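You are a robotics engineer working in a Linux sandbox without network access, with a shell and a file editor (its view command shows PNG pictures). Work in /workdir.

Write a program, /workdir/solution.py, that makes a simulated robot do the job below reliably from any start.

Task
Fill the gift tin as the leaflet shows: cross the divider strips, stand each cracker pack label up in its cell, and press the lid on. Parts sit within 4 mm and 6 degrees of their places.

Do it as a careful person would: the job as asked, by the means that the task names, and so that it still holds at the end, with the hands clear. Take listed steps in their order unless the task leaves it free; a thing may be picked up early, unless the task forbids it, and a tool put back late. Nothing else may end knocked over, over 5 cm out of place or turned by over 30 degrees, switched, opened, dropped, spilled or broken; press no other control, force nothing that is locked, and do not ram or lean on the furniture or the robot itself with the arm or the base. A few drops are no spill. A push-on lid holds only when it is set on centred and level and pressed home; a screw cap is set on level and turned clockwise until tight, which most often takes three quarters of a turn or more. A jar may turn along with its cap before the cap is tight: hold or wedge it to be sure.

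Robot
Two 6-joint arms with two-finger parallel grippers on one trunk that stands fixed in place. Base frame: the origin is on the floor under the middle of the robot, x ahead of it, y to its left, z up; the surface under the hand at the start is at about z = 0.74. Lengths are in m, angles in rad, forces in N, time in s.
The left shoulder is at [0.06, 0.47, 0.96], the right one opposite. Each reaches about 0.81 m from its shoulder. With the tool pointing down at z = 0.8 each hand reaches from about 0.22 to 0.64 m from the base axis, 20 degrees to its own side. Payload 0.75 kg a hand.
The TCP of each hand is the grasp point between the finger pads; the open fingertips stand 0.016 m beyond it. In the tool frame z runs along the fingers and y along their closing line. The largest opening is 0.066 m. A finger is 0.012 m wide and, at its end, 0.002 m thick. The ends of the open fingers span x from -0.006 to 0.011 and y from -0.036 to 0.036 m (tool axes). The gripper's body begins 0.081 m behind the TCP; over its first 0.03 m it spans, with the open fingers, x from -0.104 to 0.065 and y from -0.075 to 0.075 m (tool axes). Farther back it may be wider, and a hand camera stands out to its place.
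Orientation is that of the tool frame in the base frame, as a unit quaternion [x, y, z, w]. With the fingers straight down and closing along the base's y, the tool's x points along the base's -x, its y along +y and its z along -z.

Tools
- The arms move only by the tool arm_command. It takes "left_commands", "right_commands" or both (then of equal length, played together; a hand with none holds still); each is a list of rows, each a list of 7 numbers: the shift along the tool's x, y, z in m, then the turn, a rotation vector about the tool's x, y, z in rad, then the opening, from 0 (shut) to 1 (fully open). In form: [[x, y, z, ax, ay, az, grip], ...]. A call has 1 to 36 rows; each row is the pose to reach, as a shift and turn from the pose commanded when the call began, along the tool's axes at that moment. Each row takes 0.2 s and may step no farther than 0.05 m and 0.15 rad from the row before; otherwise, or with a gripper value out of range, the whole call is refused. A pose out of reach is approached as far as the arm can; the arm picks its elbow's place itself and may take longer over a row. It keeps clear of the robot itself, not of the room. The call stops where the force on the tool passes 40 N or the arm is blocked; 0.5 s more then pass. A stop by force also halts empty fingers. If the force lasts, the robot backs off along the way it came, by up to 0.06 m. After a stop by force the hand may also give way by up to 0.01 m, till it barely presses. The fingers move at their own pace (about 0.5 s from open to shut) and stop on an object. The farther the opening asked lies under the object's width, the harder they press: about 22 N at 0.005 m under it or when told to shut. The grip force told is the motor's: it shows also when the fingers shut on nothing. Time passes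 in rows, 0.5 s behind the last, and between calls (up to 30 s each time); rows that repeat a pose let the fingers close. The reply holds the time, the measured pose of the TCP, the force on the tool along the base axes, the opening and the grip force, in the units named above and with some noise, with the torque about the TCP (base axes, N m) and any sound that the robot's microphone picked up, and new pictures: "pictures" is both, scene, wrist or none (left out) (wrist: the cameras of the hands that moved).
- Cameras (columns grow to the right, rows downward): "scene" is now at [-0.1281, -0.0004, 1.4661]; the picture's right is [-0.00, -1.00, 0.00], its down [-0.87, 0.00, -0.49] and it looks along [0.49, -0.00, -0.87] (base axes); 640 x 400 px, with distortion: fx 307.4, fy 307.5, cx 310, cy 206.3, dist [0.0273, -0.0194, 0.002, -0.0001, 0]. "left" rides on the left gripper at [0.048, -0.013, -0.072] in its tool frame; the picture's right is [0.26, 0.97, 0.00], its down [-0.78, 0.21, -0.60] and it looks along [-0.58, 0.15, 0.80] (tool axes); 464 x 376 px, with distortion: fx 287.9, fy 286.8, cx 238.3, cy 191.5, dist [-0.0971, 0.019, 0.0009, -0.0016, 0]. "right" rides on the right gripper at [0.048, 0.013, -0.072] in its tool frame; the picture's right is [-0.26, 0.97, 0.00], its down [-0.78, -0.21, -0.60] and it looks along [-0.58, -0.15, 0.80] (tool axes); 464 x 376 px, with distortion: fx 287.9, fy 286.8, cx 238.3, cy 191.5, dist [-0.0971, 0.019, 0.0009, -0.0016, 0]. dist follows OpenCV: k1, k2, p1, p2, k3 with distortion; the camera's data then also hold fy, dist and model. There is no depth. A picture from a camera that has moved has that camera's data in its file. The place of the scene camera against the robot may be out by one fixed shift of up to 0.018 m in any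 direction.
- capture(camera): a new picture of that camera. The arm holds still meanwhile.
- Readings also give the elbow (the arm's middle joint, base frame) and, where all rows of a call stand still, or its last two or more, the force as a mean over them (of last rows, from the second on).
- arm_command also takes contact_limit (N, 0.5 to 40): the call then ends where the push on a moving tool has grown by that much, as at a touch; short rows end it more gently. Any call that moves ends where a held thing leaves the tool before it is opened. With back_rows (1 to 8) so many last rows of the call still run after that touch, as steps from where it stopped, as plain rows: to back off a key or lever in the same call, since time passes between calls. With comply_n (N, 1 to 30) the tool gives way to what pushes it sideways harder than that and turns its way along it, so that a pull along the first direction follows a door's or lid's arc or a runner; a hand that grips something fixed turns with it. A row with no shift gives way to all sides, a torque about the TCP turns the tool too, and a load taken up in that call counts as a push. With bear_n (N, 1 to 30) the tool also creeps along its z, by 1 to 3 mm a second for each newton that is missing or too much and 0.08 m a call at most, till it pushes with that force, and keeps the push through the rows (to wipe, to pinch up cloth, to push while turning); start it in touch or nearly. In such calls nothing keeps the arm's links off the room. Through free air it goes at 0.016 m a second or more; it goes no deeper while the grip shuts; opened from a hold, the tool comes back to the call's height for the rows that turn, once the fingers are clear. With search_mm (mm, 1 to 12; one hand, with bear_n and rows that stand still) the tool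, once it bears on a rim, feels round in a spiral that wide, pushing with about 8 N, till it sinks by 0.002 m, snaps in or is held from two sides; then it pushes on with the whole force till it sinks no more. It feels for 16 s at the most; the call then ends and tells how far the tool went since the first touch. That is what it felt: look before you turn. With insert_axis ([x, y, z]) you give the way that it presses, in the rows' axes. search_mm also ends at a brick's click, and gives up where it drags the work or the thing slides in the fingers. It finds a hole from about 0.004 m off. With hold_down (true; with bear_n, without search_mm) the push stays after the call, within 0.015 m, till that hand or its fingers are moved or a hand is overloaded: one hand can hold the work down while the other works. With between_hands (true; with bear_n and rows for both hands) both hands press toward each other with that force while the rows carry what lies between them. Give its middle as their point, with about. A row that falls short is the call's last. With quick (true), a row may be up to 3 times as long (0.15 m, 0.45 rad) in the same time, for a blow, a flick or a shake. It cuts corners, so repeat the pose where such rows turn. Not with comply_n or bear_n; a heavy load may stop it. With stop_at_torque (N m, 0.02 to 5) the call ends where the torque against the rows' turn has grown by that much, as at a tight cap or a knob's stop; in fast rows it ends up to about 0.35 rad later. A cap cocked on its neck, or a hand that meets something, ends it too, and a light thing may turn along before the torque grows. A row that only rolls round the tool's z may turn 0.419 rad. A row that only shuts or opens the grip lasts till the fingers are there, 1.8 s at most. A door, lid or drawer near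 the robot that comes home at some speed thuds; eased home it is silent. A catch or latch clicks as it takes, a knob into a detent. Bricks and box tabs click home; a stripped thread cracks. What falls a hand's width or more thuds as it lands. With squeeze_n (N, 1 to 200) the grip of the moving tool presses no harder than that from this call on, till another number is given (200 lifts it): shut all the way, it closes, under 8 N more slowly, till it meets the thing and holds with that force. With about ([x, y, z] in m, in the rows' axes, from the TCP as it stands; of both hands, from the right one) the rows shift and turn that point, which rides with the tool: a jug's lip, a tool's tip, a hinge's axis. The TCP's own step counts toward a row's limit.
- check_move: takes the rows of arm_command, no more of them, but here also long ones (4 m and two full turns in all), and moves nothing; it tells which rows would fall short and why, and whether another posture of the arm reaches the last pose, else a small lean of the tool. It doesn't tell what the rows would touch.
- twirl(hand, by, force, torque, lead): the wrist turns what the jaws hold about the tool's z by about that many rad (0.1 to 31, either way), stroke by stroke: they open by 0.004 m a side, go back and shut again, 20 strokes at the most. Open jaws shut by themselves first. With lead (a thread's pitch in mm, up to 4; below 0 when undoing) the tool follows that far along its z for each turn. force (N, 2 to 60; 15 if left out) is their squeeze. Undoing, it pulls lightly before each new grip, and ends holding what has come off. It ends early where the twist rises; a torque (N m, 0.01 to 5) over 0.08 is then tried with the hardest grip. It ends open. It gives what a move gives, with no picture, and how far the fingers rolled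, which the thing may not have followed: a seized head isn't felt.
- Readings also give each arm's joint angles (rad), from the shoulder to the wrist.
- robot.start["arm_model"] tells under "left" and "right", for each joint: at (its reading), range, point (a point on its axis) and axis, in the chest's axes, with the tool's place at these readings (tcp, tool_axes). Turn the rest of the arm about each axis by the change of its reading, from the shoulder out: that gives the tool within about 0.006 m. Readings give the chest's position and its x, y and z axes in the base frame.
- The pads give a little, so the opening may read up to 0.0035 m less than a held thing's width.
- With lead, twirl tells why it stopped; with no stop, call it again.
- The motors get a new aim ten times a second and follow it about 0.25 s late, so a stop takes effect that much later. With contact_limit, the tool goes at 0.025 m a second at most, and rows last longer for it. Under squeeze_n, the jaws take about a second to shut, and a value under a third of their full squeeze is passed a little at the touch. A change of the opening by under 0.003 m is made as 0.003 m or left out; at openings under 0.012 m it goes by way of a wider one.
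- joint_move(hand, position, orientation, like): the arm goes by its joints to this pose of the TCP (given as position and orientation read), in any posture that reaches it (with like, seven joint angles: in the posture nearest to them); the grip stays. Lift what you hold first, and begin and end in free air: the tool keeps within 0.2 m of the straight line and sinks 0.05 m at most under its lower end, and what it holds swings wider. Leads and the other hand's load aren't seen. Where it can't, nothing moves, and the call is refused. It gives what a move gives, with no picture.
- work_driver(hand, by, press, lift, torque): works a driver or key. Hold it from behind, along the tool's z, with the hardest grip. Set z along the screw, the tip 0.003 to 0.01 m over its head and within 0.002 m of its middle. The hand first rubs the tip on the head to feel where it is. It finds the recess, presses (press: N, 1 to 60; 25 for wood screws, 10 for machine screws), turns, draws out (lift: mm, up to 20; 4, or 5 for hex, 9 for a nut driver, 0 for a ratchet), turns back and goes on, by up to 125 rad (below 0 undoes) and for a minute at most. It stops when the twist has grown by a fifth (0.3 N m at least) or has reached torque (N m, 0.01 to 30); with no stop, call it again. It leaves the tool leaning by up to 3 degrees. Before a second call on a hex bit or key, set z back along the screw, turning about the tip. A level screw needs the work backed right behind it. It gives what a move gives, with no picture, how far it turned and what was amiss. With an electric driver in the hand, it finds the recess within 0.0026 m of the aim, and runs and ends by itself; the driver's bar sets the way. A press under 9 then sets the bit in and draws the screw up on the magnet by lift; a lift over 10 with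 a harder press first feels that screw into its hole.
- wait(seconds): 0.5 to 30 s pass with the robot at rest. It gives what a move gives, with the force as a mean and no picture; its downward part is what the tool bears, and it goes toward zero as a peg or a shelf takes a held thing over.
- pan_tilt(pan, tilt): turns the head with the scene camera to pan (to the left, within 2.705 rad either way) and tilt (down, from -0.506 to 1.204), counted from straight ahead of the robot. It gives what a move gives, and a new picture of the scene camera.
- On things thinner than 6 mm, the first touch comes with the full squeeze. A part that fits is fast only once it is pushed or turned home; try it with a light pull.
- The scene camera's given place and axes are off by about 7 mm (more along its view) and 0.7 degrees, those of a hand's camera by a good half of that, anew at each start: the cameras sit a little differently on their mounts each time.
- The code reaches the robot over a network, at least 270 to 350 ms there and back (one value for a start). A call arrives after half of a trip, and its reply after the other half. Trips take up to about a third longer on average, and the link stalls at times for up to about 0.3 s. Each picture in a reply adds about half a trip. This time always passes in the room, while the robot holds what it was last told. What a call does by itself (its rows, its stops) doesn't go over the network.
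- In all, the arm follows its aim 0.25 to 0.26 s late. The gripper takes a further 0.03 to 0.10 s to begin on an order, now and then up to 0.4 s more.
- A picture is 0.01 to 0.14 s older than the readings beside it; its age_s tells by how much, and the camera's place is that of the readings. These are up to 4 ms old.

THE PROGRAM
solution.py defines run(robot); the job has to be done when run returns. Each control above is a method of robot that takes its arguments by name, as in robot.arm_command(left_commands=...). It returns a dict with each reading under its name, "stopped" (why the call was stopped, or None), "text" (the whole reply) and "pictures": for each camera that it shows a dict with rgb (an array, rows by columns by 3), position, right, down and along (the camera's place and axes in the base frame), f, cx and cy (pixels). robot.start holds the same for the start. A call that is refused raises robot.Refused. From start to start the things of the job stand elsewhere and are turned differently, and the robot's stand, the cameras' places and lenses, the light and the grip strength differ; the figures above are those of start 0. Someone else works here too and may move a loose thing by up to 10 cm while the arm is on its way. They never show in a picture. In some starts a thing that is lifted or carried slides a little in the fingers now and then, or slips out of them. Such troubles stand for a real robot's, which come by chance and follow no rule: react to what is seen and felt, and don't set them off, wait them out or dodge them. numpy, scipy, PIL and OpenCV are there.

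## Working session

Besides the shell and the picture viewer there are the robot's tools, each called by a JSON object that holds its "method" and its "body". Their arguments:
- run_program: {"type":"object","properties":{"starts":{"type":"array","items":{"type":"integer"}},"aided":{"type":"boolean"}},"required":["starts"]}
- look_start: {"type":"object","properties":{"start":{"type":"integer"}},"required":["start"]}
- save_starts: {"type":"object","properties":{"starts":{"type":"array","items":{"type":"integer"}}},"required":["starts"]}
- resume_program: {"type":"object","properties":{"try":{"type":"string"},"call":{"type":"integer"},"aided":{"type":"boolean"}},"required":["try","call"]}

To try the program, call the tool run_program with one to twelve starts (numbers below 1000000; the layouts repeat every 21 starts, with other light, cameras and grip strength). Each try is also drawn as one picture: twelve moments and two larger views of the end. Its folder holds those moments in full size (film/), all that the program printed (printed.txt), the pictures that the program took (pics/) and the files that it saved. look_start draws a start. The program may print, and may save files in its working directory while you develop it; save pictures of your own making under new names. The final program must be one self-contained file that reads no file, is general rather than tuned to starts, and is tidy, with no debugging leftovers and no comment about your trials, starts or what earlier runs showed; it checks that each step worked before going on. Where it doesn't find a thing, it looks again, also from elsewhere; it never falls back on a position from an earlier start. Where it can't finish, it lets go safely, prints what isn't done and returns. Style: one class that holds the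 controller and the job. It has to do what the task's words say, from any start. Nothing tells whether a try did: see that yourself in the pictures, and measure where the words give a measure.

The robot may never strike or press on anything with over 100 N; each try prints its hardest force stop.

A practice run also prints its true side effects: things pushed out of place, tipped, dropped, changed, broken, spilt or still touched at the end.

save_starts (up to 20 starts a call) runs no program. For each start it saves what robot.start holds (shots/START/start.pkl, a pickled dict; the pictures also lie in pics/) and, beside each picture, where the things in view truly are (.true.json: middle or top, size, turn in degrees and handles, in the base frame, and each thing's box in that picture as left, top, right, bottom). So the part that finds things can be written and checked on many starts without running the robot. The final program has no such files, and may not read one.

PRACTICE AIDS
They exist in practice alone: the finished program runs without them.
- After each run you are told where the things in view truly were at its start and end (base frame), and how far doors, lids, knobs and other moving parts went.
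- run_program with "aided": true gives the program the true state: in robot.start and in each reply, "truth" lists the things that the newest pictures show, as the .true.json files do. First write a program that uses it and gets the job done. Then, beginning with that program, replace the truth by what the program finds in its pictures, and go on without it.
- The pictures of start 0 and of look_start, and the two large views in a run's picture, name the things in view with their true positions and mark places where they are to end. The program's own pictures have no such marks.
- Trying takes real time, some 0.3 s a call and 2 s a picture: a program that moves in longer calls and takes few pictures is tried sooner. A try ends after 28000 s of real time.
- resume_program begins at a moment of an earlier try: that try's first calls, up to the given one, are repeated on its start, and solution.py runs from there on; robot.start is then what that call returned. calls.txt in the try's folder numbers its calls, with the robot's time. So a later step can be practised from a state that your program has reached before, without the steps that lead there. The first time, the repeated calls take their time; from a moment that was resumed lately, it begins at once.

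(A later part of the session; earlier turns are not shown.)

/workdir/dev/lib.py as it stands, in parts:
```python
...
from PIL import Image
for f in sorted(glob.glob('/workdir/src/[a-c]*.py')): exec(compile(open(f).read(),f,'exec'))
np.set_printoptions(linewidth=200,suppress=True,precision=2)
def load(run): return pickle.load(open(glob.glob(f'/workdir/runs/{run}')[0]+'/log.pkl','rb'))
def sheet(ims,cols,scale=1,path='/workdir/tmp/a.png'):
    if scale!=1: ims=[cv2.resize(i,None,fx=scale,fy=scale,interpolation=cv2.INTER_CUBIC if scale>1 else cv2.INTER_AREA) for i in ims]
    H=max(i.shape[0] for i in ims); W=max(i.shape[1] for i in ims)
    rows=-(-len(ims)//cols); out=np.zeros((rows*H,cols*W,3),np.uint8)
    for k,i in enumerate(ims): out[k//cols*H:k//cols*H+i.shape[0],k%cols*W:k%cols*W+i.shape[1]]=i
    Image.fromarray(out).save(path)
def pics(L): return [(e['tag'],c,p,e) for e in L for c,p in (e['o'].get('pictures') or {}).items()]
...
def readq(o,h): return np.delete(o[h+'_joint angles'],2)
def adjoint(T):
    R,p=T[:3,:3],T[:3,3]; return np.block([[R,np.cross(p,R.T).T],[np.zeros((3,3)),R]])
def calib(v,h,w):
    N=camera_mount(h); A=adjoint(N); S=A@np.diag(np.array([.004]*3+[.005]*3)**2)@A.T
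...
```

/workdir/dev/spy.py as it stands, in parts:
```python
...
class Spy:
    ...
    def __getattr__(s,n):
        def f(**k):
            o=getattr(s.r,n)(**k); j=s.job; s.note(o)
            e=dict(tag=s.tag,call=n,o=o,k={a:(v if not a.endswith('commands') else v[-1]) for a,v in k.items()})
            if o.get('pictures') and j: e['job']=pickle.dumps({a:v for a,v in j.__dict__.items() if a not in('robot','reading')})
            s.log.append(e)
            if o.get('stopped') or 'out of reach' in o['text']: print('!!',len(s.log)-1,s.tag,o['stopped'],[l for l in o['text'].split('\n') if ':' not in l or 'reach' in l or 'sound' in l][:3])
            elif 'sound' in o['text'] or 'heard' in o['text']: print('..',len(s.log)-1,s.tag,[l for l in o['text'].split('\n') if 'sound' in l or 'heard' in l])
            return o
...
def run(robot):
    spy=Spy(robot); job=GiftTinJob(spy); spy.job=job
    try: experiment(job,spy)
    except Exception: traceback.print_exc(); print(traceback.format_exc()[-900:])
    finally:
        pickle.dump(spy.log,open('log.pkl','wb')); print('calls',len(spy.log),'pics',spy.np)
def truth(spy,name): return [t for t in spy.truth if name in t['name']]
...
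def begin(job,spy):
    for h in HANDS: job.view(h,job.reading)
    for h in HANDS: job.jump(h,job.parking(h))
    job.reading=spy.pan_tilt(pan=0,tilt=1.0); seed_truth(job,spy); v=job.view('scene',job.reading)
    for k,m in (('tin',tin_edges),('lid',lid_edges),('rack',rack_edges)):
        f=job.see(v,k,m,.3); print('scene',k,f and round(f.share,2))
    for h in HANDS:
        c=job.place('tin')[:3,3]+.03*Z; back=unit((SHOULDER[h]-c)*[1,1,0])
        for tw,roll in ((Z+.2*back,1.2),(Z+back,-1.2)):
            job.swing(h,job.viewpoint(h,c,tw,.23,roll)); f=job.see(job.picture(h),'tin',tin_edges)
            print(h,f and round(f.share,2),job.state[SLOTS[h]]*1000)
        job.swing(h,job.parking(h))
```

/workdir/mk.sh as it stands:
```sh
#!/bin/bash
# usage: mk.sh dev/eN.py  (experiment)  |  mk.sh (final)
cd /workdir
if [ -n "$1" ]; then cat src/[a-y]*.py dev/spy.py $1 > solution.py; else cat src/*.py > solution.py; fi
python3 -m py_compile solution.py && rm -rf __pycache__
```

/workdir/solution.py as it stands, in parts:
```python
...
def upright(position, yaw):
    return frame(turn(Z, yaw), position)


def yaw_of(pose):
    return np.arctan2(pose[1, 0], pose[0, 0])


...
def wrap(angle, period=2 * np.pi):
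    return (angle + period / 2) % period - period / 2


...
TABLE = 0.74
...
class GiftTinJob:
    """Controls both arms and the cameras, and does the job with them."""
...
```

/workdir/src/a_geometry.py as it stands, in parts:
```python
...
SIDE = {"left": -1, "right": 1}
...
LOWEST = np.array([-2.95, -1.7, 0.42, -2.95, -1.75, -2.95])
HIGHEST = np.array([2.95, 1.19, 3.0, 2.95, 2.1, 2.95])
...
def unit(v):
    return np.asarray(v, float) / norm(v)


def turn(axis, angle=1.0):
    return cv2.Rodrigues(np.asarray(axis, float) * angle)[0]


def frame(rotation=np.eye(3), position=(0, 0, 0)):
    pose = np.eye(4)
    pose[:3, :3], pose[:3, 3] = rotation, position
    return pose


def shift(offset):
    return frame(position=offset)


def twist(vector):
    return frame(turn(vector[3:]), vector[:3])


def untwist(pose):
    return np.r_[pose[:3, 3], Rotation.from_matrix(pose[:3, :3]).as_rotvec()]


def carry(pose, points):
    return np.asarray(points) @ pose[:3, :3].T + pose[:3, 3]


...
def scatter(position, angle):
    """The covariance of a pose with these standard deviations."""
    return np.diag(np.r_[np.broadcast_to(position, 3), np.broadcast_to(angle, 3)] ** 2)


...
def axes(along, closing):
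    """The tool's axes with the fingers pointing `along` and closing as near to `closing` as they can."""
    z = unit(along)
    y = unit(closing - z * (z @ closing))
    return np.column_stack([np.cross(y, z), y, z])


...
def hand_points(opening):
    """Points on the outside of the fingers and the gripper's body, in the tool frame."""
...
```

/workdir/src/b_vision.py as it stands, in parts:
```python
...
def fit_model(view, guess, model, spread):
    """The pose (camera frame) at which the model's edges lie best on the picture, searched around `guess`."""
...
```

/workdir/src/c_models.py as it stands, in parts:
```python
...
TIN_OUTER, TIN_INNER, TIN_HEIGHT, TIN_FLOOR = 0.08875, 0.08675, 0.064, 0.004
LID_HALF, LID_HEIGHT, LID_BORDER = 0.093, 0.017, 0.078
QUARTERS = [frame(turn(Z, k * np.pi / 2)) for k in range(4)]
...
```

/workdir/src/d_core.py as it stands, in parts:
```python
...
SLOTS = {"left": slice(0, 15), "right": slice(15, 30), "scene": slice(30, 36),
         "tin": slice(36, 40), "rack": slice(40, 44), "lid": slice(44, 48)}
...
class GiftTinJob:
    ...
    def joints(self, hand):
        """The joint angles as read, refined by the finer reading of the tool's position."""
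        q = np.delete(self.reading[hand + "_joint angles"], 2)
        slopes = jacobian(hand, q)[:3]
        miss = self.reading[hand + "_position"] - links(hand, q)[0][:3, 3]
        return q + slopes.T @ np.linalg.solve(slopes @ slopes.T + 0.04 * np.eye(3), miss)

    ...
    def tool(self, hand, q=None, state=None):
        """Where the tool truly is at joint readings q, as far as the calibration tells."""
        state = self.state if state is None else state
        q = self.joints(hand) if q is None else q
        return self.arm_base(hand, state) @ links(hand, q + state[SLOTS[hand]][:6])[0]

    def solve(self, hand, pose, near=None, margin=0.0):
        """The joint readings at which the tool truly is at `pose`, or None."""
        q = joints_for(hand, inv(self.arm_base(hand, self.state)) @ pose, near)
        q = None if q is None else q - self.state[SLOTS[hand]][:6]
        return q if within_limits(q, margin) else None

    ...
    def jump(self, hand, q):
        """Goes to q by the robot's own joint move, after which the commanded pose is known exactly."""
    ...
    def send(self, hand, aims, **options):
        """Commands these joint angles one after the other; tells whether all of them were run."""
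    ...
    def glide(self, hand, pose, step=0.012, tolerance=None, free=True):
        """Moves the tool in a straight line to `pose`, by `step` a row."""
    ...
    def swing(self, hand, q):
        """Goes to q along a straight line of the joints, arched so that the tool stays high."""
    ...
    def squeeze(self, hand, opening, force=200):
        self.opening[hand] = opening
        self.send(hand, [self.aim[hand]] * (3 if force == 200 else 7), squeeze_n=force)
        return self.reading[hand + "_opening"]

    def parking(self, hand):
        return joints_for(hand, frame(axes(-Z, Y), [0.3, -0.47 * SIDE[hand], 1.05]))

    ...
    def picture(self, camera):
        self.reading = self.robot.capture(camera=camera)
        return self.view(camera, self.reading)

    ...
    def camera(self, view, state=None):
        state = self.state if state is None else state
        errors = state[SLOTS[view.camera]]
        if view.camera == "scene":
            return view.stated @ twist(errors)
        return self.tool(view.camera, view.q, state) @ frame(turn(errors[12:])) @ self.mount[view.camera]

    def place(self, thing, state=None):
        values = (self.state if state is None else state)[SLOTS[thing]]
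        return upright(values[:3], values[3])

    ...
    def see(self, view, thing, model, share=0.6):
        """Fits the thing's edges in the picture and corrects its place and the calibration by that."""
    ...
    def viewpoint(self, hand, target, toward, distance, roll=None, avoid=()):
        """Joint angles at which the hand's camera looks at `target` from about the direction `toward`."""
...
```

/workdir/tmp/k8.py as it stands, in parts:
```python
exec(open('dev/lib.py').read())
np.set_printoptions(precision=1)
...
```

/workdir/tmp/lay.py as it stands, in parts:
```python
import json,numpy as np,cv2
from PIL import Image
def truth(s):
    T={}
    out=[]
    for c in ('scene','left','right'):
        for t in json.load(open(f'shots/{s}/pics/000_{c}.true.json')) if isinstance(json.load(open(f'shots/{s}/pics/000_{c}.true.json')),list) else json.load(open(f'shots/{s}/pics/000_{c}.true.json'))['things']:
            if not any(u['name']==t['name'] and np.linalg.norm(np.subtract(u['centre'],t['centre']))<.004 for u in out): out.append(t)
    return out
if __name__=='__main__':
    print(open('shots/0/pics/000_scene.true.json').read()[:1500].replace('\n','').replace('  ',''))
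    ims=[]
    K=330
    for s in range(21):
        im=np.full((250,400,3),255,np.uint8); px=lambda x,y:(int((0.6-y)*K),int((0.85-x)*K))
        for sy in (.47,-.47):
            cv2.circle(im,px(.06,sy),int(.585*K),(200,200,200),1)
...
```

{"method": "run_program", "body": {"starts": [5], "aided": true}}

```text
start 5: the program ran to its end; ended at 12 s after 5 calls; force stops 0; side effects: none; picture: runs/013_start5/film.png
truly, at the start (base frame, m): gift tin middle [0.378, -0.005, 0.772], turned -93.0 degrees; divider strip middle [0.52, -0.135, 0.765], turned 4.0 degrees; divider strip middle [0.522, -0.169, 0.765], turned 4.0 degrees; divider strip middle [0.524, -0.203, 0.765], turned 4.0 degrees; divider strip middle [0.526, -0.237, 0.765], turned 4.0 degrees; seaweed cracker pack middle [0.597, -0.071, 0.767], turned -61.0 degrees; soy cracker pack middle [0.527, 0.188, 0.767], turned 48.0 degrees; soy cracker pack middle [0.34, 0.201, 0.767], turned 139.0 degrees; soy cracker pack middle [0.433, 0.182, 0.767], turned 23.0 degrees; seaweed cracker pack middle [0.386, 0.294, 0.767], turned -110.0 degrees; shrimp cracker pack middle [0.52, 0.103, 0.767], turned 107.0 degrees; seaweed cracker pack middle [0.712, 0.239, 0.767], turned 156.0 degrees; seaweed cracker pack middle [0.648, 0.132, 0.767], turned -179.0 degrees; soy cracker pack middle [0.631, 0.282, 0.767], turned 13.0 degrees; tin lid middle [0.392, -0.387, 0.794], turned -61.0 degrees; scorched heating bar middle [0.53, 0.505, 0.758], turned 0.0 degrees
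truly, at the end (base frame, m): gift tin middle [0.378, -0.005, 0.772], turned -93.0 degrees; divider strip middle [0.52, -0.135, 0.765], turned 4.0 degrees; divider strip middle [0.522, -0.169, 0.765], turned 4.0 degrees; divider strip middle [0.524, -0.203, 0.765], turned 4.0 degrees; divider strip middle [0.526, -0.237, 0.765], turned 4.0 degrees; seaweed cracker pack middle [0.597, -0.071, 0.767], turned -61.0 degrees; soy cracker pack middle [0.527, 0.188, 0.767], turned 48.0 degrees; soy cracker pack middle [0.34, 0.201, 0.767], turned 139.0 degrees; soy cracker pack middle [0.433, 0.182, 0.767], turned 23.0 degrees; seaweed cracker pack middle [0.386, 0.294, 0.767], turned -110.0 degrees; shrimp cracker pack middle [0.52, 0.103, 0.767], turned 107.0 degrees; seaweed cracker pack middle [0.712, 0.239, 0.767], turned 156.0 degrees; seaweed cracker pack middle [0.648, 0.132, 0.767], turned -179.0 degrees; soy cracker pack middle [0.631, 0.282, 0.767], turned 13.0 degrees; tin lid middle [0.392, -0.387, 0.794], turned -61.0 degrees; strip rack middle [0.523, -0.186, 0.749], turned -86.0 degrees
scene tin 0.89
scene lid 0.9
scene rack 0.99
Traceback (most recent call last):
  File "solution.py", line 671, in run
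    try: experiment(job,spy)
         ~~~~~~~~~~^^^^^^^^^
  File "solution.py", line 694, in experiment
    begin(job,spy); h='right'
    ~~~~~^^^^^^^^^
  File "solution.py", line 689, in begin
    job.swing(h,job.viewpoint(h,c,tw,.23,roll)); f=job.see(job.picture(h),'tin',tin_edges)
                                                           ~~~~~~~~~~~^^^
  File "solution.py", line 551, in picture
    return self.view(camera, self.reading)
           ~~~~~~~~~^^^^^^^^^^^^^^^^^^^^^^
  File "solution.py", line 557, in view
    view.q, opening = self.joints(camera), reading[camera + "_opening"]
                      ~~~~~~~~~~~^^^^^^^^
  File "solution.py", line 429, in joints
    q = np.delete(self.reading[hand + "_joint angles"], 2)
                  ~~~~~~~~~~~~^^^^^^^^^^^^^^^^^^^^^^^^
KeyError: 'left_joint angles'
aceback (most recent call last):
  File "solution.py", line 671, in run
    try: experiment(job,spy)
         ~~~~~~~~~~^^^^^^^^^
  File "solution.py", line 694, in experiment
    begin(job,spy); h='right'
    ~~~~~^^^^^^^^^
  File "solution.py", line 689, in begin
    job.swing(h,job.viewpoint(h,c,tw,.23,roll)); f=job.see(job.picture(h),'tin',tin_edges)
                                                           ~~~~~~~~~~~^^^
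  File "solution.py", line 551, in picture
    return self.view(camera, self.reading)
           ~~~~~~~~~^^^^^^^^^^^^^^^^^^^^^^
  File "solution.py", line 557, in view
    view.q, opening = self.joints(camera), reading[camera + "_opening"]
                      ~~~~~~~~~~~^^^^^^^^
  File "solution.py", line 429, in joints
    q = np.delete(self.reading[hand + "_joint angles"], 2)
                  ~~~~~~~~~~~~^^^^^^^^^^^^^^^^^^^^^^^^
KeyError: 'left_joint angles'

calls 6 pics 5
```

```bash
cd /workdir; python3 - <<'E'
exec(open('dev/lib.py').read())
print(list(load('013_start5')[-1]['o'].keys()))
s=open('src/d_core.py').read()
s=s.replace("self.reading = self.robot.capture(camera=camera)","self.reading = {**self.reading, **self.robot.capture(camera=camera)}")
open('src/d_core.py','w').write(s)
s=open('dev/spy.py').read()
s=s.replace("traceback.print_exc(); print(traceback.format_exc()[-900:])","print('\\n'.join(l for l in traceback.format_exc().split('\\n') if '^^' not in l)[-700:])")
s=s.replace("e=dict(tag=s.tag,call=n,o=o,","e=dict(tag=s.tag,call=n,o={**s.log[-1]['o'],'pictures':None,**o},")
open('dev/spy.py','w').write(s)
E
./mk.sh dev/e7.py
```

```text
['stopped', 'text', 'taken', 'truth', 'pictures']
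```

{"method": "run_program", "body": {"starts": [5], "aided": true}}

```text
start 5: the program ran to its end; ended at 146 s after 48 calls; force stops 0; side effects: tin strip is still touched; picture: runs/014_start5/film.png
truly, at the start (base frame, m): gift tin middle [0.378, -0.005, 0.772], turned -93.0 degrees; divider strip middle [0.52, -0.135, 0.765], turned 4.0 degrees; divider strip middle [0.522, -0.169, 0.765], turned 4.0 degrees; divider strip middle [0.524, -0.203, 0.765], turned 4.0 degrees; divider strip middle [0.526, -0.237, 0.765], turned 4.0 degrees; seaweed cracker pack middle [0.597, -0.071, 0.767], turned -61.0 degrees; soy cracker pack middle [0.527, 0.188, 0.767], turned 48.0 degrees; soy cracker pack middle [0.34, 0.201, 0.767], turned 139.0 degrees; soy cracker pack middle [0.433, 0.182, 0.767], turned 23.0 degrees; seaweed cracker pack middle [0.386, 0.294, 0.767], turned -110.0 degrees; shrimp cracker pack middle [0.52, 0.103, 0.767], turned 107.0 degrees; seaweed cracker pack middle [0.712, 0.239, 0.767], turned 156.0 degrees; seaweed cracker pack middle [0.648, 0.132, 0.767], turned -179.0 degrees; soy cracker pack middle [0.631, 0.282, 0.767], turned 13.0 degrees; tin lid middle [0.392, -0.387, 0.794], turned -61.0 degrees; scorched heating bar middle [0.53, 0.505, 0.758], turned 0.0 degrees
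truly, at the end (base frame, m): gift tin middle [0.378, -0.004, 0.772], turned -94.0 degrees; divider strip middle [0.35, -0.002, 0.761], turned 86.0 degrees; divider strip middle [0.522, -0.17, 0.854], turned 3.0 degrees; divider strip middle [0.524, -0.203, 0.765], turned 4.0 degrees; divider strip middle [0.526, -0.237, 0.765], turned 4.0 degrees; seaweed cracker pack middle [0.597, -0.071, 0.767], turned -61.0 degrees; soy cracker pack middle [0.527, 0.188, 0.767], turned 48.0 degrees; soy cracker pack middle [0.34, 0.201, 0.767], turned 139.0 degrees; soy cracker pack middle [0.433, 0.182, 0.767], turned 23.0 degrees; seaweed cracker pack middle [0.386, 0.294, 0.767], turned -110.0 degrees; shrimp cracker pack middle [0.52, 0.103, 0.767], turned 107.0 degrees; seaweed cracker pack middle [0.712, 0.239, 0.767], turned 156.0 degrees; seaweed cracker pack middle [0.648, 0.132, 0.767], turned -179.0 degrees; soy cracker pack middle [0.631, 0.282, 0.767], turned 13.0 degrees; tin lid middle [0.392, -0.387, 0.794], turned -61.0 degrees; strip rack middle [0.523, -0.186, 0.749], turned -86.0 degrees
scene tin 0.86
scene lid 0.9
scene rack 0.98
left 0.99 [  3.9  -1.1   1.5  -0.3 -19.1  22.8  -1.5  -0.3   0.5   0.2  -0.4  -0.1   0.1  -0.4  -0.2]
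left 0.97 [ -1.2  -1.8  -1.8  -4.8 -11.4  20.3  -2.   -0.8  -0.3   0.5  -0.8   0.   -0.4   0.4  -0.1]
right 1.0 [-8.2 -2.3 -0.8 10.6  1.8 17.4  0.1  0.   0.7  0.2 -0.1 -0.2  0.   0.   0.1]
right 0.77 [-13.2  -4.8   7.1  18.    0.1   8.7  -0.    0.4   1.1  -0.6  -1.4  -0.3  -0.1  -0.4   0.1]
rack 0.94
above [  3.4   0.4 -23.5   3.9   8.5   1.3]
at [ 0.8 -0.3 -0.6  0.5  1.5 -1.5]
grip 0.0013 33.0 [-0.3  0.5 -2.5 -2.2 -2.8 -2. ]
tin 0.84 0.92
hover [-0.1  0.3 -0.1  2.2 -0.5 -2.7]
0.045 [-1.1  0.4 -1.5 -2.4  3.5  2.3] [-7.3, -14.4, -1.8]
0.02 [ 0.3  1.   3.1 -1.7  5.2 -1.4] [8.5, 16.2, -2.9]
0.0 [-1.  -0.1 -3.1  2.5 -3.3  1.6] [4.6, 8.2, 1.3]
after 1.0 [([0.378, -0.004, 0.772], -94.0, 0), ([0.35, -0.002, 0.761], 86.0, 90), ([0.522, -0.169, 0.765], 4.0, 90), ([0.524, -0.203, 0.765], 4.0, 90), ([0.526, -0.237, 0.765], 4.0, 90)]
rack 0.92
above [  3.1   0.1 -25.7   1.7   3.1  -0.3]
at [-0.   0.5  0.7 -0.2  2.5 -0.1]
grip 0.0013 33.2 [-0.1  0.5  0.5 -0.3  2.2 -0. ]
Traceback (most recent call last):
  File "solution.py", line 671, in run
    try: experiment(job,spy)
  File "solution.py", line 711, in experiment
    job.swing(h,job.solve(h,shift(.09*Z)@seat())); job.glide(h,shift(.068*Z)@seat(),tolerance=.001)
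  File "solution.py", line 530, in swing
    span = np.abs(q - start)
                  ~~^~~~~~~
TypeError: unsupported operand type(s) for -: 'NoneType' and 'float'

calls 49 pics 14
```

```bash
cd /workdir; cat > dev/v.py <<'E'
exec(open('/workdir/dev/lib.py').read())
P=pics(load(sys.argv[1])); idx=eval(sys.argv[2]) if len(sys.argv)>2 else range(len(P))
ims=[]
for i in idx:
    t,c,p,e=P[i]; im=p['rgb'].copy(); cv2.putText(im,f'{i} {t}',(3,12),0,0.4,(255,0,0),1); ims.append(im)
sheet(ims,int(sys.argv[3]) if len(sys.argv)>3 else 3,float(sys.argv[4]) if len(sys.argv)>4 else 1); print(len(P))
E
python3 dev/v.py 014_start5 "range(7,13)"
```

```text
14
```

View /workdir/tmp/a.png

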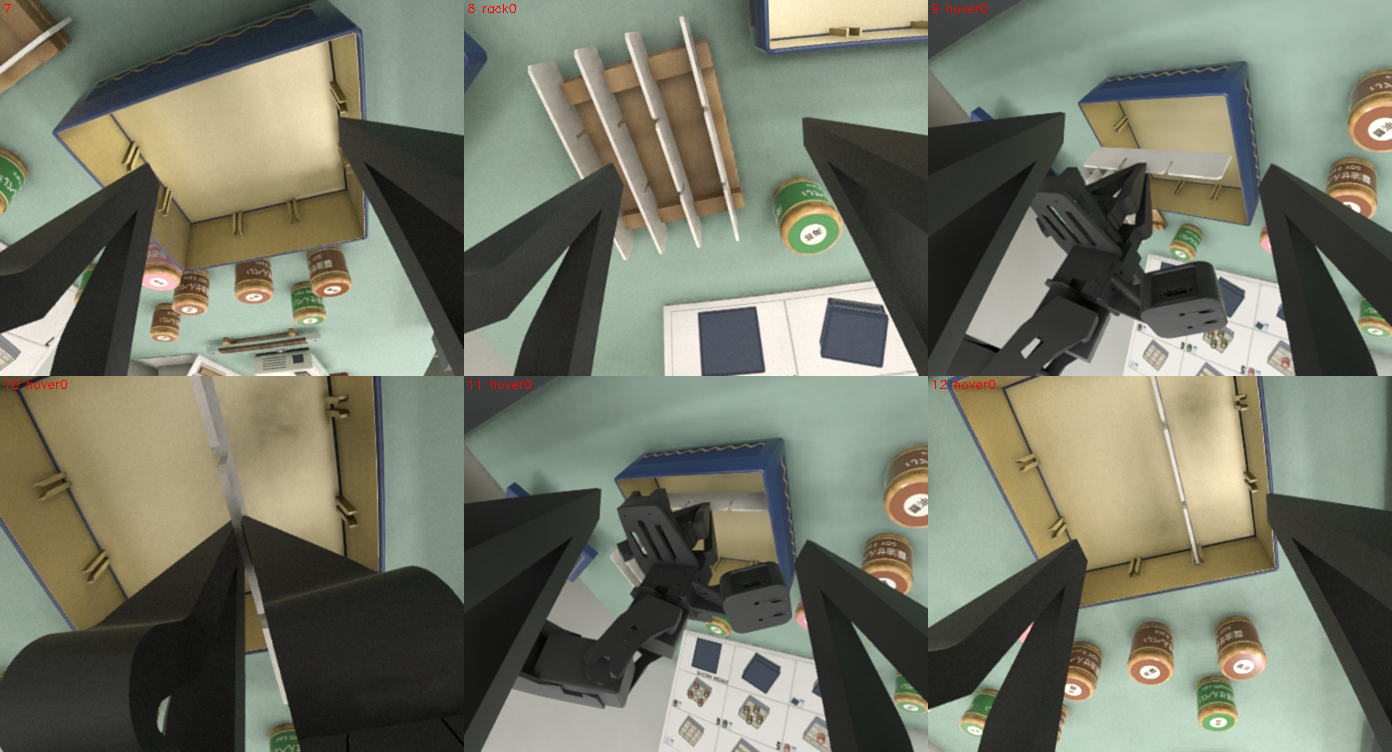

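```bash
cd /workdir; cat > dev/e8.py <<'E'
def miss(job,h,T): return untwist(inv(T)@job.tool(h))*1000
def lid_grip(k,flip,pitch=.3,depth=.0035):
    z=np.array([-np.cos(pitch),0,-np.sin(pitch)]); n=np.array([-np.sin(pitch),0,np.cos(pitch)])
    corner=np.array([LID_HALF,0,-LID_HEIGHT]); a=(LID_HEIGHT*np.sin(pitch)+depth)/np.cos(pitch); gap=a*np.sin(pitch)+LID_HEIGHT*np.cos(pitch)
    return QUARTERS[k]@frame(axes(z,n*flip),corner+n*gap/2+z*(depth-.016))
def line(job,h,A,B,q,n=16):
    out=[]; d=untwist(inv(A)@B)
    for t in np.linspace(0,1,n):
        q=job.solve(h,A@twist(d*t),q)
        if q is None or abs(q[4])<.2 or (out and np.abs(q-out[-1]).max()>.6): return None
        out.append(q)
    return out
def experiment(job,spy):
    begin(job,spy); h='right'; spy.tag='lid'
    for tw,roll in (([-.2,0,1],0),):
        job.swing(h,job.viewpoint(h,job.place('lid')[:3,3],tw,.25,roll)); f=job.see(job.picture(h),'lid',lid_edges); print('lid',f and f.share)
    plans=[]
    for k in range(4):
      for flip in (1,-1):
        for br in (0,1.6,-1.6,3):
            g=lid_grip(k,flip); G=job.place('lid')@g; q=job.solve(h,G,np.array([0,0,0,br,0,0]))
            if q is None: continue
            for m in range(4):
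                P=job.place('tin')@QUARTERS[m]@shift((TIN_HEIGHT+.003)*Z)@g
                if P[1,2]<.6: continue
                L=line(job,h,shift(.07*Z)@G,shift(.06*Z)@P,q)
                if L: L=np.array(L); plans.append((min((L-LOWEST).min(),(HIGHEST-L).min(),np.abs(L[:,4]).min(),.5)+.1*(flip*SIDE[h]>0)-.1*np.abs(L[0]-L[-1]).sum(),k,flip,m,q))
    plans.sort(key=lambda p:-p[0]); _,k,flip,m,q=plans[0]; print('plan',k,flip,m,q,len(plans)); g=lid_grip(k,flip)
    G=job.place('lid')@g; back=-.035*unit(G[:3,2]*[1,1,0])
    job.jump(h,job.solve(h,shift(back+.12*Z)@G,q)); job.glide(h,shift(back+.05*Z)@G); spy.tag='pre'
    f=job.see(job.picture(h),'lid',lid_edges,.4); print('lid',f and f.share,(job.place('lid')@g-G)[:3,3]*1000); G=job.place('lid')@g
    job.glide(h,shift(back*.5+.005*Z)@G,.008,.001); job.picture(h)
    job.opening[h]=.045; job.glide(h,G,.004,.0007); print('at',miss(job,h,G)); job.picture(h)
    print('grip',job.squeeze(h,0),job.reading['right_grasp_force'],miss(job,h,G)); job.picture(h); print(truth(spy,'lid'))
    job.glide(h,shift(.015*Z)@G,.003); job.glide(h,shift(.07*Z)@G); spy.tag='up'; job.picture(h); print([(t['centre'],t['tilt']) for t in truth(spy,'tin lid')],job.reading['right_opening'])
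    seat=lambda: job.place('tin')@QUARTERS[m]@shift((TIN_HEIGHT+.003)*Z)
    job.glide(h,shift(.06*Z)@seat()@g,.015); job.glide(h,shift(.03*Z)@seat()@g,tolerance=.001); spy.tag='over'
    c=job.place('tin')[:3,3]+.07*Z; job.swing('left',job.viewpoint('left',c,[-.6,.7,1],.28,avoid=carry(job.tool(h),hand_points(.02))))
    for it in range(2):
        v=job.picture('left'); print([(t['centre'],t['yaw'],t['tilt']) for t in spy.truth if 'tin' in t['name']],job.reading['right_opening'])
        guess=inv(job.camera(v))@job.tool(h)@inv(g); f=fit_model(v,guess,lid_edges,scatter(.006,.08)); W=job.camera(v)@f.pose
        print('in hand',f.share,untwist(inv(guess)@f.pose)*1000,W[:3,3]*1000); g=inv(W)@job.tool(h)
        job.glide(h,shift(.022*Z)@seat()@g,.004,.0007)
    for up in (.012,.006):
        job.glide(h,shift(up*Z)@seat()@g,.002,free=False); print(up,miss(job,h,shift(up*Z)@seat()@g),job.reading['right_force']); job.picture('left'); print([(t['centre'],t['yaw'],t['tilt']) for t in spy.truth if 'tin' in t['name']])
    spy.tag='release'; job.squeeze(h,.04); T=job.tool(h); back=-.035*unit(T[:3,2]*[1,1,0]); job.glide(h,shift(back+.003*Z)@T,.005); job.picture('left'); print([(t['centre'],t['yaw'],t['tilt']) for t in spy.truth if 'tin' in t['name']])
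    job.glide(h,shift(back+.14*Z)@T); job.jump(h,job.parking(h)); job.opening[h]=0; spy.tag='press'
    P=frame(axes(-Z+.1*Y,turn(Z,1.)@Y),seat()[:3,3]+.016*Z); job.swing(h,job.solve(h,shift(.05*Z)@P)); job.glide(h,shift(.016*Z)@P,.005)
    for n in (10,20,32):
        job.send(h,[job.aim[h]]*20,bear_n=n); print(n,miss(job,h,P),job.reading['right_force'],[l for l in job.reading['text'].split('\n') if not l.startswith(('left','right','chest','head','time'))]); job.picture('left'); print([(t['centre'],t['yaw'],t['tilt']) for t in spy.truth if 'tin' in t['name']])
    job.aim[h]=job.joints(h); job.glide(h,shift(.06*Z)@P); job.picture('left')
E
./mk.sh dev/e8.py
```

```text
(no output)
```

{"method": "run_program", "body": {"starts": [5], "aided": true}}

```text
start 5: the program ran to its end; ended at 52 s after 17 calls; force stops 0; side effects: none; picture: runs/015_start5/film.png
truly, at the start (base frame, m): gift tin middle [0.378, -0.005, 0.772], turned -93.0 degrees; divider strip middle [0.52, -0.135, 0.765], turned 4.0 degrees; divider strip middle [0.522, -0.169, 0.765], turned 4.0 degrees; divider strip middle [0.524, -0.203, 0.765], turned 4.0 degrees; divider strip middle [0.526, -0.237, 0.765], turned 4.0 degrees; seaweed cracker pack middle [0.597, -0.071, 0.767], turned -61.0 degrees; soy cracker pack middle [0.527, 0.188, 0.767], turned 48.0 degrees; soy cracker pack middle [0.34, 0.201, 0.767], turned 139.0 degrees; soy cracker pack middle [0.433, 0.182, 0.767], turned 23.0 degrees; seaweed cracker pack middle [0.386, 0.294, 0.767], turned -110.0 degrees; shrimp cracker pack middle [0.52, 0.103, 0.767], turned 107.0 degrees; seaweed cracker pack middle [0.712, 0.239, 0.767], turned 156.0 degrees; seaweed cracker pack middle [0.648, 0.132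, 0.767], turned -179.0 degrees; soy cracker pack middle [0.631, 0.282, 0.767], turned 13.0 degrees; tin lid middle [0.392, -0.387, 0.794], turned -61.0 degrees; scorched heating bar middle [0.53, 0.505, 0.758], turned 0.0 degrees
truly, at the end (base frame, m): gift tin middle [0.378, -0.005, 0.772], turned -93.0 degrees; divider strip middle [0.52, -0.135, 0.765], turned 4.0 degrees; divider strip middle [0.522, -0.169, 0.765], turned 4.0 degrees; divider strip middle [0.524, -0.203, 0.765], turned 4.0 degrees; divider strip middle [0.526, -0.237, 0.765], turned 4.0 degrees; seaweed cracker pack middle [0.597, -0.071, 0.767], turned -61.0 degrees; soy cracker pack middle [0.527, 0.188, 0.767], turned 48.0 degrees; soy cracker pack middle [0.34, 0.201, 0.767], turned 139.0 degrees; soy cracker pack middle [0.433, 0.182, 0.767], turned 23.0 degrees; seaweed cracker pack middle [0.386, 0.294, 0.767], turned -110.0 degrees; shrimp cracker pack middle [0.52, 0.103, 0.767], turned 107.0 degrees; seaweed cracker pack middle [0.712, 0.239, 0.767], turned 156.0 degrees; seaweed cracker pack middle [0.648, 0.132, 0.767], turned -179.0 degrees; soy cracker pack middle [0.631, 0.282, 0.767], turned 13.0 degrees; tin lid middle [0.392, -0.387, 0.794], turned -61.0 degrees; lid block middle [0.392, -0.387, 0.77], turned -61.0 degrees
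scene tin 0.89
scene lid 0.9
scene rack 0.99
left 0.96 [  5.4  -1.5   0.3  -4.3 -18.2  30.5  -1.5  -0.1   0.1   0.1  -0.3  -0.1   0.2  -0.3  -0.2]
left 0.98 [  0.7  -2.9   2.6  -3.8 -15.2  22.6  -1.9  -0.7  -0.1   0.6  -1.4  -0.   -0.5   1.   -0.2]
right 1.0 [-7.8 -2.4 -0.8 11.1  2.2 16.1  0.  -0.1  0.7  0.2 -0.1 -0.2  0.   0.   0.1]
right 0.73 [-11.5  -4.8   5.7  17.9   0.6   9.3  -0.    0.1   0.6  -0.4  -1.   -0.3  -0.1  -1.    0.1]
lid 0.9915254237288136
plan 3 1 0 [-0.3  1.   1.3  0.7  1.9 -1.1] 8
olution.py", line 671, in run
    try: experiment(job,spy)
  File "solution.py", line 721, in experiment
    job.jump(h,job.solve(h,shift(back+.12*Z)@G,q)); job.glide(h,shift(back+.05*Z)@G); spy.tag='pre'
  File "solution.py", line 470, in jump
    aim = self.lead(hand, q, np.zeros(6))
  File "solution.py", line 455, in lead
    return q + (self.lag[hand] * self.lag_terms(hand, q, heading)).sum(1)
  File "solution.py", line 450, in lag_terms
    torques = weight_torques(hand, q)
  File "solution.py", line 109, in weight_torques
    pose, joint_axes, pivots = links(hand, q)
  File "solution.py", line 91, in links
    waist = turn(Z, s * q[0])
TypeError: 'NoneType' object is not subscriptable

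calls 18 pics 9
```

```bash
cd /workdir; sed -i "s#src/\[a-c\]\*.py#src/[a-y]*.py#" dev/lib.py; python3 - <<'E'
s=open('/workdir/dev/lib.py').read()
import re
s=s.replace("for f in sorted(glob.glob('/workdir/src/[a-y]*.py')): exec(compile(open(f).read(),f,'exec'))","exec(compile(''.join(open(f).read() for f in sorted(glob.glob('/workdir/src/[a-y]*.py'))),'/workdir/solution.py','exec'))")
s=s.replace('''def adjoint(T):
    R,p=T[:3,:3],T[:3,3]; return np.block([[R,np.cross(p,R.T).T],[np.zeros((3,3)),R]])
''','')
s+='''
import json
def truth_of(s):
    out=[]
    for k in (s,s+21,s-21):
      for c in ('scene','left','right'):
        try: T=json.load(open(f'/workdir/shots/{k}/pics/000_{c}.true.json'))['things']
        except FileNotFoundError: continue
        for t in T:
            if not any(u['name']==t['name'] and np.linalg.norm(np.subtract(u['centre'],t['centre']))<.01 for u in out): out.append(t)
    return out
def fake(s=0):
    return GiftTinJob(Record(start=pickle.load(open(f'/workdir/shots/{s}/start.pkl','rb'))))
def job_at(e):
    j=GiftTinJob(Record(start=e['o'])); j.__dict__.update(pickle.loads(e['job'])); return j
'''
open('/workdir/dev/lib.py','w').write(s)
E
cat > tmp/l1.py <<'E'
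exec(open('dev/lib.py').read()); exec(open('dev/e8.py').read().split('def experiment')[0])
job=fake(); h='right'; tin=upright([.31,.03,TABLE],0)
for s in range(21):
    t=[t for t in truth_of(s) if 'tin lid' in t['name']][0]; W=upright([*t['centre'][:2],.803],wrap(np.radians(t['yaw']),np.pi/2)); out=[]
    for k in range(4):
        for br in (0,1.6,-1.6,3):
            g=lid_grip(k,1); G=W@g; q=job.solve(h,G,np.array([0,0,0,br,0,0]))
            if q is None: continue
            back=-.03*unit(G[:3,2]*[1,1,0])
            A=line(job,h,G,shift(back)@G,q,3); B=A and line(job,h,shift(back)@G,shift(back+.05*Z)@G,q,3)
            P=tin@QUARTERS[3]@shift((TIN_HEIGHT+.003)*Z)@lid_grip(0,1); L=line(job,h,shift(.04*Z)@G,shift(.03*Z)@P,q)
            r=f"k{k} {np.round(q,1).tolist()} {'pre' if B else '---'} {'carry' if L else '---'}"
            if r not in out: out.append(r)
    print(s,t['centre'][:2],round(np.degrees(yaw_of(W))),out)
print([job.solve(h,P,np.array([0,0,0,br,0,0])) for br in (0,3)])
E
python3 tmp/l1.py | sed 's/, /,/g'
```

```text
0 [0.387,-0.365] -25 ['k2 [1.3,0.7,2.5,-1.4,1.3,-1.6] pre ---','k2 [1.3,0.7,2.5,1.7,-1.3,1.6] pre carry','k3 [-0.7,0.7,2.4,1.3,1.3,-1.5] pre carry','k3 [-0.7,0.7,2.4,-1.8,-1.3,1.7] pre carry']
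1 [0.427,-0.349] 3 ['k1 [0.9,1.1,1.0,-0.8,2.0,-2.2] --- ---','k2 [1.0,0.8,2.8,0.9,-1.5,1.9] --- ---','k2 [1.0,0.8,2.8,-2.3,1.5,-1.2] --- ---','k3 [-0.4,0.8,1.8,1.0,1.5,-1.1] pre carry','k3 [-0.4,0.8,1.8,-2.1,-1.5,2.0] pre carry']
2 [0.517,-0.341] 8 ['k2 [0.5,0.7,2.6,0.3,-1.4,1.6] pre carry','k2 [0.5,0.7,2.6,-2.8,1.4,-1.5] pre ---','k3 [-0.3,1.1,1.2,1.0,1.7,-0.8] pre carry','k3 [-0.3,1.1,1.2,-2.1,-1.7,2.3] --- carry']
3 [0.426,-0.494] 21 ['k1 [0.8,0.8,2.0,-1.1,1.4,-1.9] pre ---','k1 [0.8,0.8,2.0,2.0,-1.4,1.2] pre carry','k2 [-1.0,0.7,2.7,-1.2,-1.4,1.3] pre ---','k2 [-1.0,0.7,2.7,1.9,1.4,-1.9] pre ---']
4 [0.488,-0.478] -10 ['k1 [0.5,1.2,0.9,-0.9,1.9,-2.3] --- ---','k2 [0.3,0.7,2.7,0.5,-1.6,1.7] --- ---','k2 [0.3,0.7,2.7,-2.7,1.6,-1.4] --- ---','k3 [-0.7,1.0,1.5,1.0,1.6,-0.9] pre carry','k3 [-0.7,1.0,1.5,-2.1,-1.6,2.2] pre carry']
5 [0.392,-0.387] 29 ['k1 [1.1,0.8,1.9,-0.9,1.5,-2.0] pre ---','k1 [1.1,0.8,1.9,2.2,-1.5,1.2] pre carry','k3 [-0.4,1.0,1.3,0.7,1.9,-1.0] pre carry']
6 [0.437,-0.369] -12 ['k2 [1.1,0.7,2.6,1.2,-1.3,1.7] pre carry','k2 [1.1,0.7,2.6,-1.9,1.3,-1.4] pre ---','k3 [-0.5,0.8,2.0,1.2,1.4,-1.2] pre carry','k3 [-0.5,0.8,2.0,-2.0,-1.4,1.9] pre carry']
7 [0.507,-0.459] 6 ['k1 [0.6,1.1,1.2,-1.0,1.7,-2.3] pre ---','k1 [0.6,1.1,1.2,2.1,-1.7,0.9] --- ---','k2 [-0.1,0.7,2.7,-0.2,-1.6,1.5] --- carry','k2 [-0.1,0.7,2.7,2.9,1.6,-1.6] --- carry','k3 [-0.5,1.2,1.0,0.9,1.9,-0.8] --- carry']
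8 [0.403,-0.434] -4 ['k1 [0.7,1.0,1.4,-0.8,1.8,-2.1] pre ---','k3 [-0.7,0.8,1.8,0.9,1.6,-1.1] pre carry','k3 [-0.7,0.8,1.8,-2.2,-1.6,2.0] pre carry']
9 [0.571,-0.433] 3 ['k2 [0.1,0.7,2.5,0.0,-1.3,1.6] pre carry']
10 [0.461,-0.465] 8 ['k1 [0.7,0.9,1.5,-1.0,1.7,-2.1] pre ---','k1 [0.7,0.9,1.5,2.2,-1.7,1.0] --- carry','k2 [-0.3,0.8,2.8,-0.4,-1.7,1.4] --- ---','k2 [-0.3,0.8,2.8,2.7,1.7,-1.8] --- ---','k3 [-0.6,1.1,1.2,0.9,1.9,-0.9] pre carry']
11 [0.541,-0.495] 3 ['k1 [0.5,1.1,1.1,-1.0,1.7,-2.4] pre ---','k1 [0.5,1.1,1.1,2.1,-1.7,0.8] --- ---','k2 [-0.2,0.7,2.6,-0.3,-1.4,1.5] pre carry','k2 [-0.2,0.7,2.6,2.9,1.4,-1.6] pre carry']
12 [0.58,-0.34] -3 ['k2 [0.6,0.7,2.3,0.6,-1.2,1.5] pre carry','k2 [0.6,0.7,2.3,-2.5,1.2,-1.6] pre ---','k3 [-0.3,1.1,1.1,1.2,1.6,-0.7] pre carry','k3 [-0.3,1.1,1.1,-2.0,-1.6,2.4] pre carry']
13 [0.389,-0.347] 2 ['k1 [0.9,1.1,1.2,-0.7,2.0,-2.1] pre ---','k2 [1.3,0.8,2.8,1.1,-1.5,2.0] --- ---','k2 [1.3,0.8,2.8,-2.0,1.5,-1.1] --- ---','k3 [-0.5,0.8,1.9,1.0,1.5,-1.2] pre carry','k3 [-0.5,0.8,1.9,-2.1,-1.5,1.9] pre carry']
14 [0.513,-0.466] 7 ['k1 [0.6,1.0,1.3,-1.0,1.7,-2.3] pre ---','k1 [0.6,1.0,1.3,2.1,-1.7,0.9] --- carry','k2 [-0.2,0.7,2.7,-0.3,-1.5,1.5] --- carry','k2 [-0.2,0.7,2.7,2.8,1.5,-1.7] --- carry']
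15 [0.481,-0.396] -10 ['k2 [0.8,0.7,2.6,0.9,-1.4,1.7] pre carry','k2 [0.8,0.7,2.6,-2.2,1.4,-1.4] pre ---','k3 [-0.5,0.9,1.7,1.1,1.5,-1.0] pre carry','k3 [-0.5,0.9,1.7,-2.0,-1.5,2.1] pre carry']
16 [0.594,-0.286] 37 ['k1 [0.9,1.2,1.0,-1.2,1.6,-2.5] --- ---','k1 [0.9,1.2,1.0,1.9,-1.6,0.6] --- carry','k2 [0.0,0.7,2.2,-0.7,-1.1,1.7] pre carry','k2 [0.0,0.7,2.2,2.5,1.1,-1.4] pre carry']
17 [0.453,-0.446] 4 ['k1 [0.7,1.0,1.4,-0.9,1.7,-2.2] pre ---','k1 [0.7,1.0,1.4,2.2,-1.7,1.0] --- ---','k3 [-0.6,1.0,1.4,0.9,1.8,-1.0] pre carry']
18 [0.569,-0.35] -19 ['k2 [0.7,0.7,2.2,1.2,-1.2,1.3] pre carry','k2 [0.7,0.7,2.2,-2.0,1.2,-1.8] pre ---','k3 [-0.4,0.9,1.6,1.4,1.3,-0.9] pre carry','k3 [-0.4,0.9,1.6,-1.8,-1.3,2.2] pre carry']
19 [0.481,-0.451] -31 ['k2 [0.8,0.7,2.4,1.3,-1.3,1.5] pre carry','k2 [0.8,0.7,2.4,-1.8,1.3,-1.6] pre ---','k3 [-0.7,0.8,2.0,1.3,1.4,-1.2] pre carry','k3 [-0.7,0.8,2.0,-1.8,-1.4,1.9] pre carry']
20 [0.569,-0.49] 1 ['k2 [-0.1,0.7,2.5,-0.1,-1.3,1.6] pre carry']
[array([ 0.69, 0.7 , 2.15,-0.97,-1.1 , 1.82]),array([ 0.69, 0.7 , 2.15, 2.17, 1.1 ,-1.32])]
```

```bash
cd /workdir; python3 - <<'E'
s=open('dev/e8.py').read()
s=s.replace("job.jump(h,job.solve(h,shift(back+.12*Z)@G,q)); job.glide(h,shift(back+.05*Z)@G); spy.tag='pre'","q=job.solve(h,shift(back+.05*Z)@G,q); job.jump(h,q-[0,.35,0,0,0,0]); job.swing(h,q); spy.tag='pre'")
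s=s.replace("job.glide(h,shift(.07*Z)@G)","job.glide(h,shift(.045*Z)@G)").replace("shift(.07*Z)@G,shift(.06*Z)@P","shift(.045*Z)@G,shift(.04*Z)@P").replace("job.glide(h,shift(.06*Z)@seat()@g,.015)","job.glide(h,shift(.04*Z)@seat()@g,.015)")
s=s.replace("if q is None: continue\n            for m","if q is None or job.solve(h,shift(-.035*unit(G[:3,2]*[1,1,0])+.05*Z)@G,q) is None: continue\n            for m")
open('dev/e8.py','w').write(s)
s=open('dev/spy.py').read()
s=s.replace("print(h,f and round(f.share,2),job.state[SLOTS[h]]*1000)","print(h,f and round(f.share,2),end=' ')")
open('dev/spy.py','w').write(s)
E
./mk.sh dev/e8.py
```

```text
(no output)
```

{"method": "run_program", "body": {"starts": [5], "aided": true}}

```text
start 5: the program ran to its end; ended at 168 s after 62 calls; force stops 0; side effects: tin lid is still touched; picture: runs/016_start5/film.png
truly, at the start (base frame, m): gift tin middle [0.378, -0.005, 0.772], turned -93.0 degrees; divider strip middle [0.52, -0.135, 0.765], turned 4.0 degrees; divider strip middle [0.522, -0.169, 0.765], turned 4.0 degrees; divider strip middle [0.524, -0.203, 0.765], turned 4.0 degrees; divider strip middle [0.526, -0.237, 0.765], turned 4.0 degrees; seaweed cracker pack middle [0.597, -0.071, 0.767], turned -61.0 degrees; soy cracker pack middle [0.527, 0.188, 0.767], turned 48.0 degrees; soy cracker pack middle [0.34, 0.201, 0.767], turned 139.0 degrees; soy cracker pack middle [0.433, 0.182, 0.767], turned 23.0 degrees; seaweed cracker pack middle [0.386, 0.294, 0.767], turned -110.0 degrees; shrimp cracker pack middle [0.52, 0.103, 0.767], turned 107.0 degrees; seaweed cracker pack middle [0.712, 0.239, 0.767], turned 156.0 degrees; seaweed cracker pack middle [0.648, 0.132, 0.767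], turned -179.0 degrees; soy cracker pack middle [0.631, 0.282, 0.767], turned 13.0 degrees; tin lid middle [0.392, -0.387, 0.794], turned -61.0 degrees; scorched heating bar middle [0.53, 0.505, 0.758], turned 0.0 degrees
truly, at the end (base frame, m): gift tin middle [0.416, 0.19, 0.772], turned -82.0 degrees; divider strip middle [0.604, -0.01, 0.765], turned -45.0 degrees; divider strip middle [0.582, -0.033, 0.765], turned -45.0 degrees; divider strip middle [0.557, -0.059, 0.765], turned -44.0 degrees; seaweed cracker pack middle [0.642, 0.003, 0.767], turned -22.0 degrees; soy cracker pack middle [0.531, 0.189, 0.767], turned 44.0 degrees; soy cracker pack middle [0.337, 0.294, 0.767], turned 154.0 degrees; soy cracker pack middle [0.438, 0.308, 0.767], turned 50.0 degrees; seaweed cracker pack middle [0.386, 0.301, 0.767], turned -112.0 degrees; shrimp cracker pack middle [0.541, 0.114, 0.767], turned 83.0 degrees; seaweed cracker pack middle [0.648, 0.132, 0.767], turned -179.0 degrees; soy cracker pack middle [0.631, 0.282, 0.767], turned 13.0 degrees; tin lid middle [0.44, -0.028, 0.77], turned -131.0 degrees; lid block middle [0.313, -0.272, 0.77], turned 12.0 degrees; leaflet middle [0.819, -0.022, 0.873], turned -90.0 degrees
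scene tin 0.89
scene lid 0.9
scene rack 0.99
left 0.98 left 0.97 right 1.0 right 0.74 lid 0.9917355371900827
plan 3 1 0 [-0.3  1.   1.3  0.7  1.9 -1.1] 8
lid 0.7241379310344828 [0.8 0.9 0.1]
at [-0.1 -0.6 -0.4  1.4 -0.2  2.6]
grip 0.0176 33.2 [-0.4 -0.2 -0.5  0.1 -1.5 -1.1]
[{'name': 'tin lid', 'centre': [0.392, -0.387, 0.795], 'size': [0.186, 0.186, 0.017], 'yaw': -61.0, 'tilt': 1, 'foot_top_z': [0.785, 0.805]}, {'name': 'lid block', 'centre': [0.392, -0.387, 0.77], 'size': [0.09, 0.09, 0.06], 'yaw': -61.0, 'tilt': 0, 'foot_top_z': [0.74, 0.8]}]
[([0.393, -0.387, 0.814], 15)] 0.0163
[([0.415, 0.179, 0.772], -83.0, 0), ([0.43, -0.034, 0.796], -134.0, 23)] 0.016
in hand 0.23893805309734514 [   7.4   -0.8   12.6  -15.6   19.6 -184.6] [388.6  -6.1 849.8]
[([0.416, 0.187, 0.772], -82.0, 0), ([0.439, -0.028, 0.786], -132.0, 17)] 0.016
in hand 0.25663716814159293 [  12.5   -1.    14.2  141.9  -59.9 -138.2] [392.9  -6.4 842.4]
0.012 [ -2.5   1.6  -2.1  -5.   -7.5 -22. ] [5.0, 0.1, -1.8]
[([0.416, 0.187, 0.772], -82.0, 0), ([0.439, -0.028, 0.785], -130.0, 17)]
0.006 [ -0.4   0.5   1.4  -2.9   2.3 -13.6] [4.7, 2.3, -3.7]
[([0.416, 0.19, 0.772], -82.0, 0), ([0.438, -0.027, 0.781], -131.0, 17)]
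[([0.416, 0.19, 0.772], -82.0, 0), ([0.44, -0.029, 0.77], -131.0, 14)]
10 [ -7.    2.1  43.4  -0.4 -21.9  -0.9] [-9.0, -12.5, 12.1] []
[([0.416, 0.19, 0.772], -82.0, 0), ([0.44, -0.029, 0.77], -131.0, 14)]
20 [-14.    5.7  45.5  -2.1 -44.9  -4.1] [-9.3, -12.3, 22.0] []
[([0.416, 0.19, 0.772], -82.0, 0), ([0.44, -0.028, 0.77], -131.0, 14)]
job.aim[h]]*20,bear_n=n); print(n,miss(job,h,P),job.reading['right_force'],[l for l in job.reading['text'].split('\n') if not l.startswith(('left','right','chest','head','time'))]); job.picture('left'); print([(t['centre'],t['yaw'],t['tilt']) for t in spy.truth if 'tin' in t['name']])
  File "solution.py", line 490, in send
    self.reading = self.robot.arm_command(**{hand + "_commands": rows}, **options)
  File "solution.py", line 661, in f
    o=getattr(s.r,n)(**k); j=s.job; s.note(o)
Refused: 32 is not a number from 1 to 30

calls 62 pics 21
```

```bash
cd /workdir; python3 dev/v.py 016_start5 "range(9,15)"
```

```text
21
```

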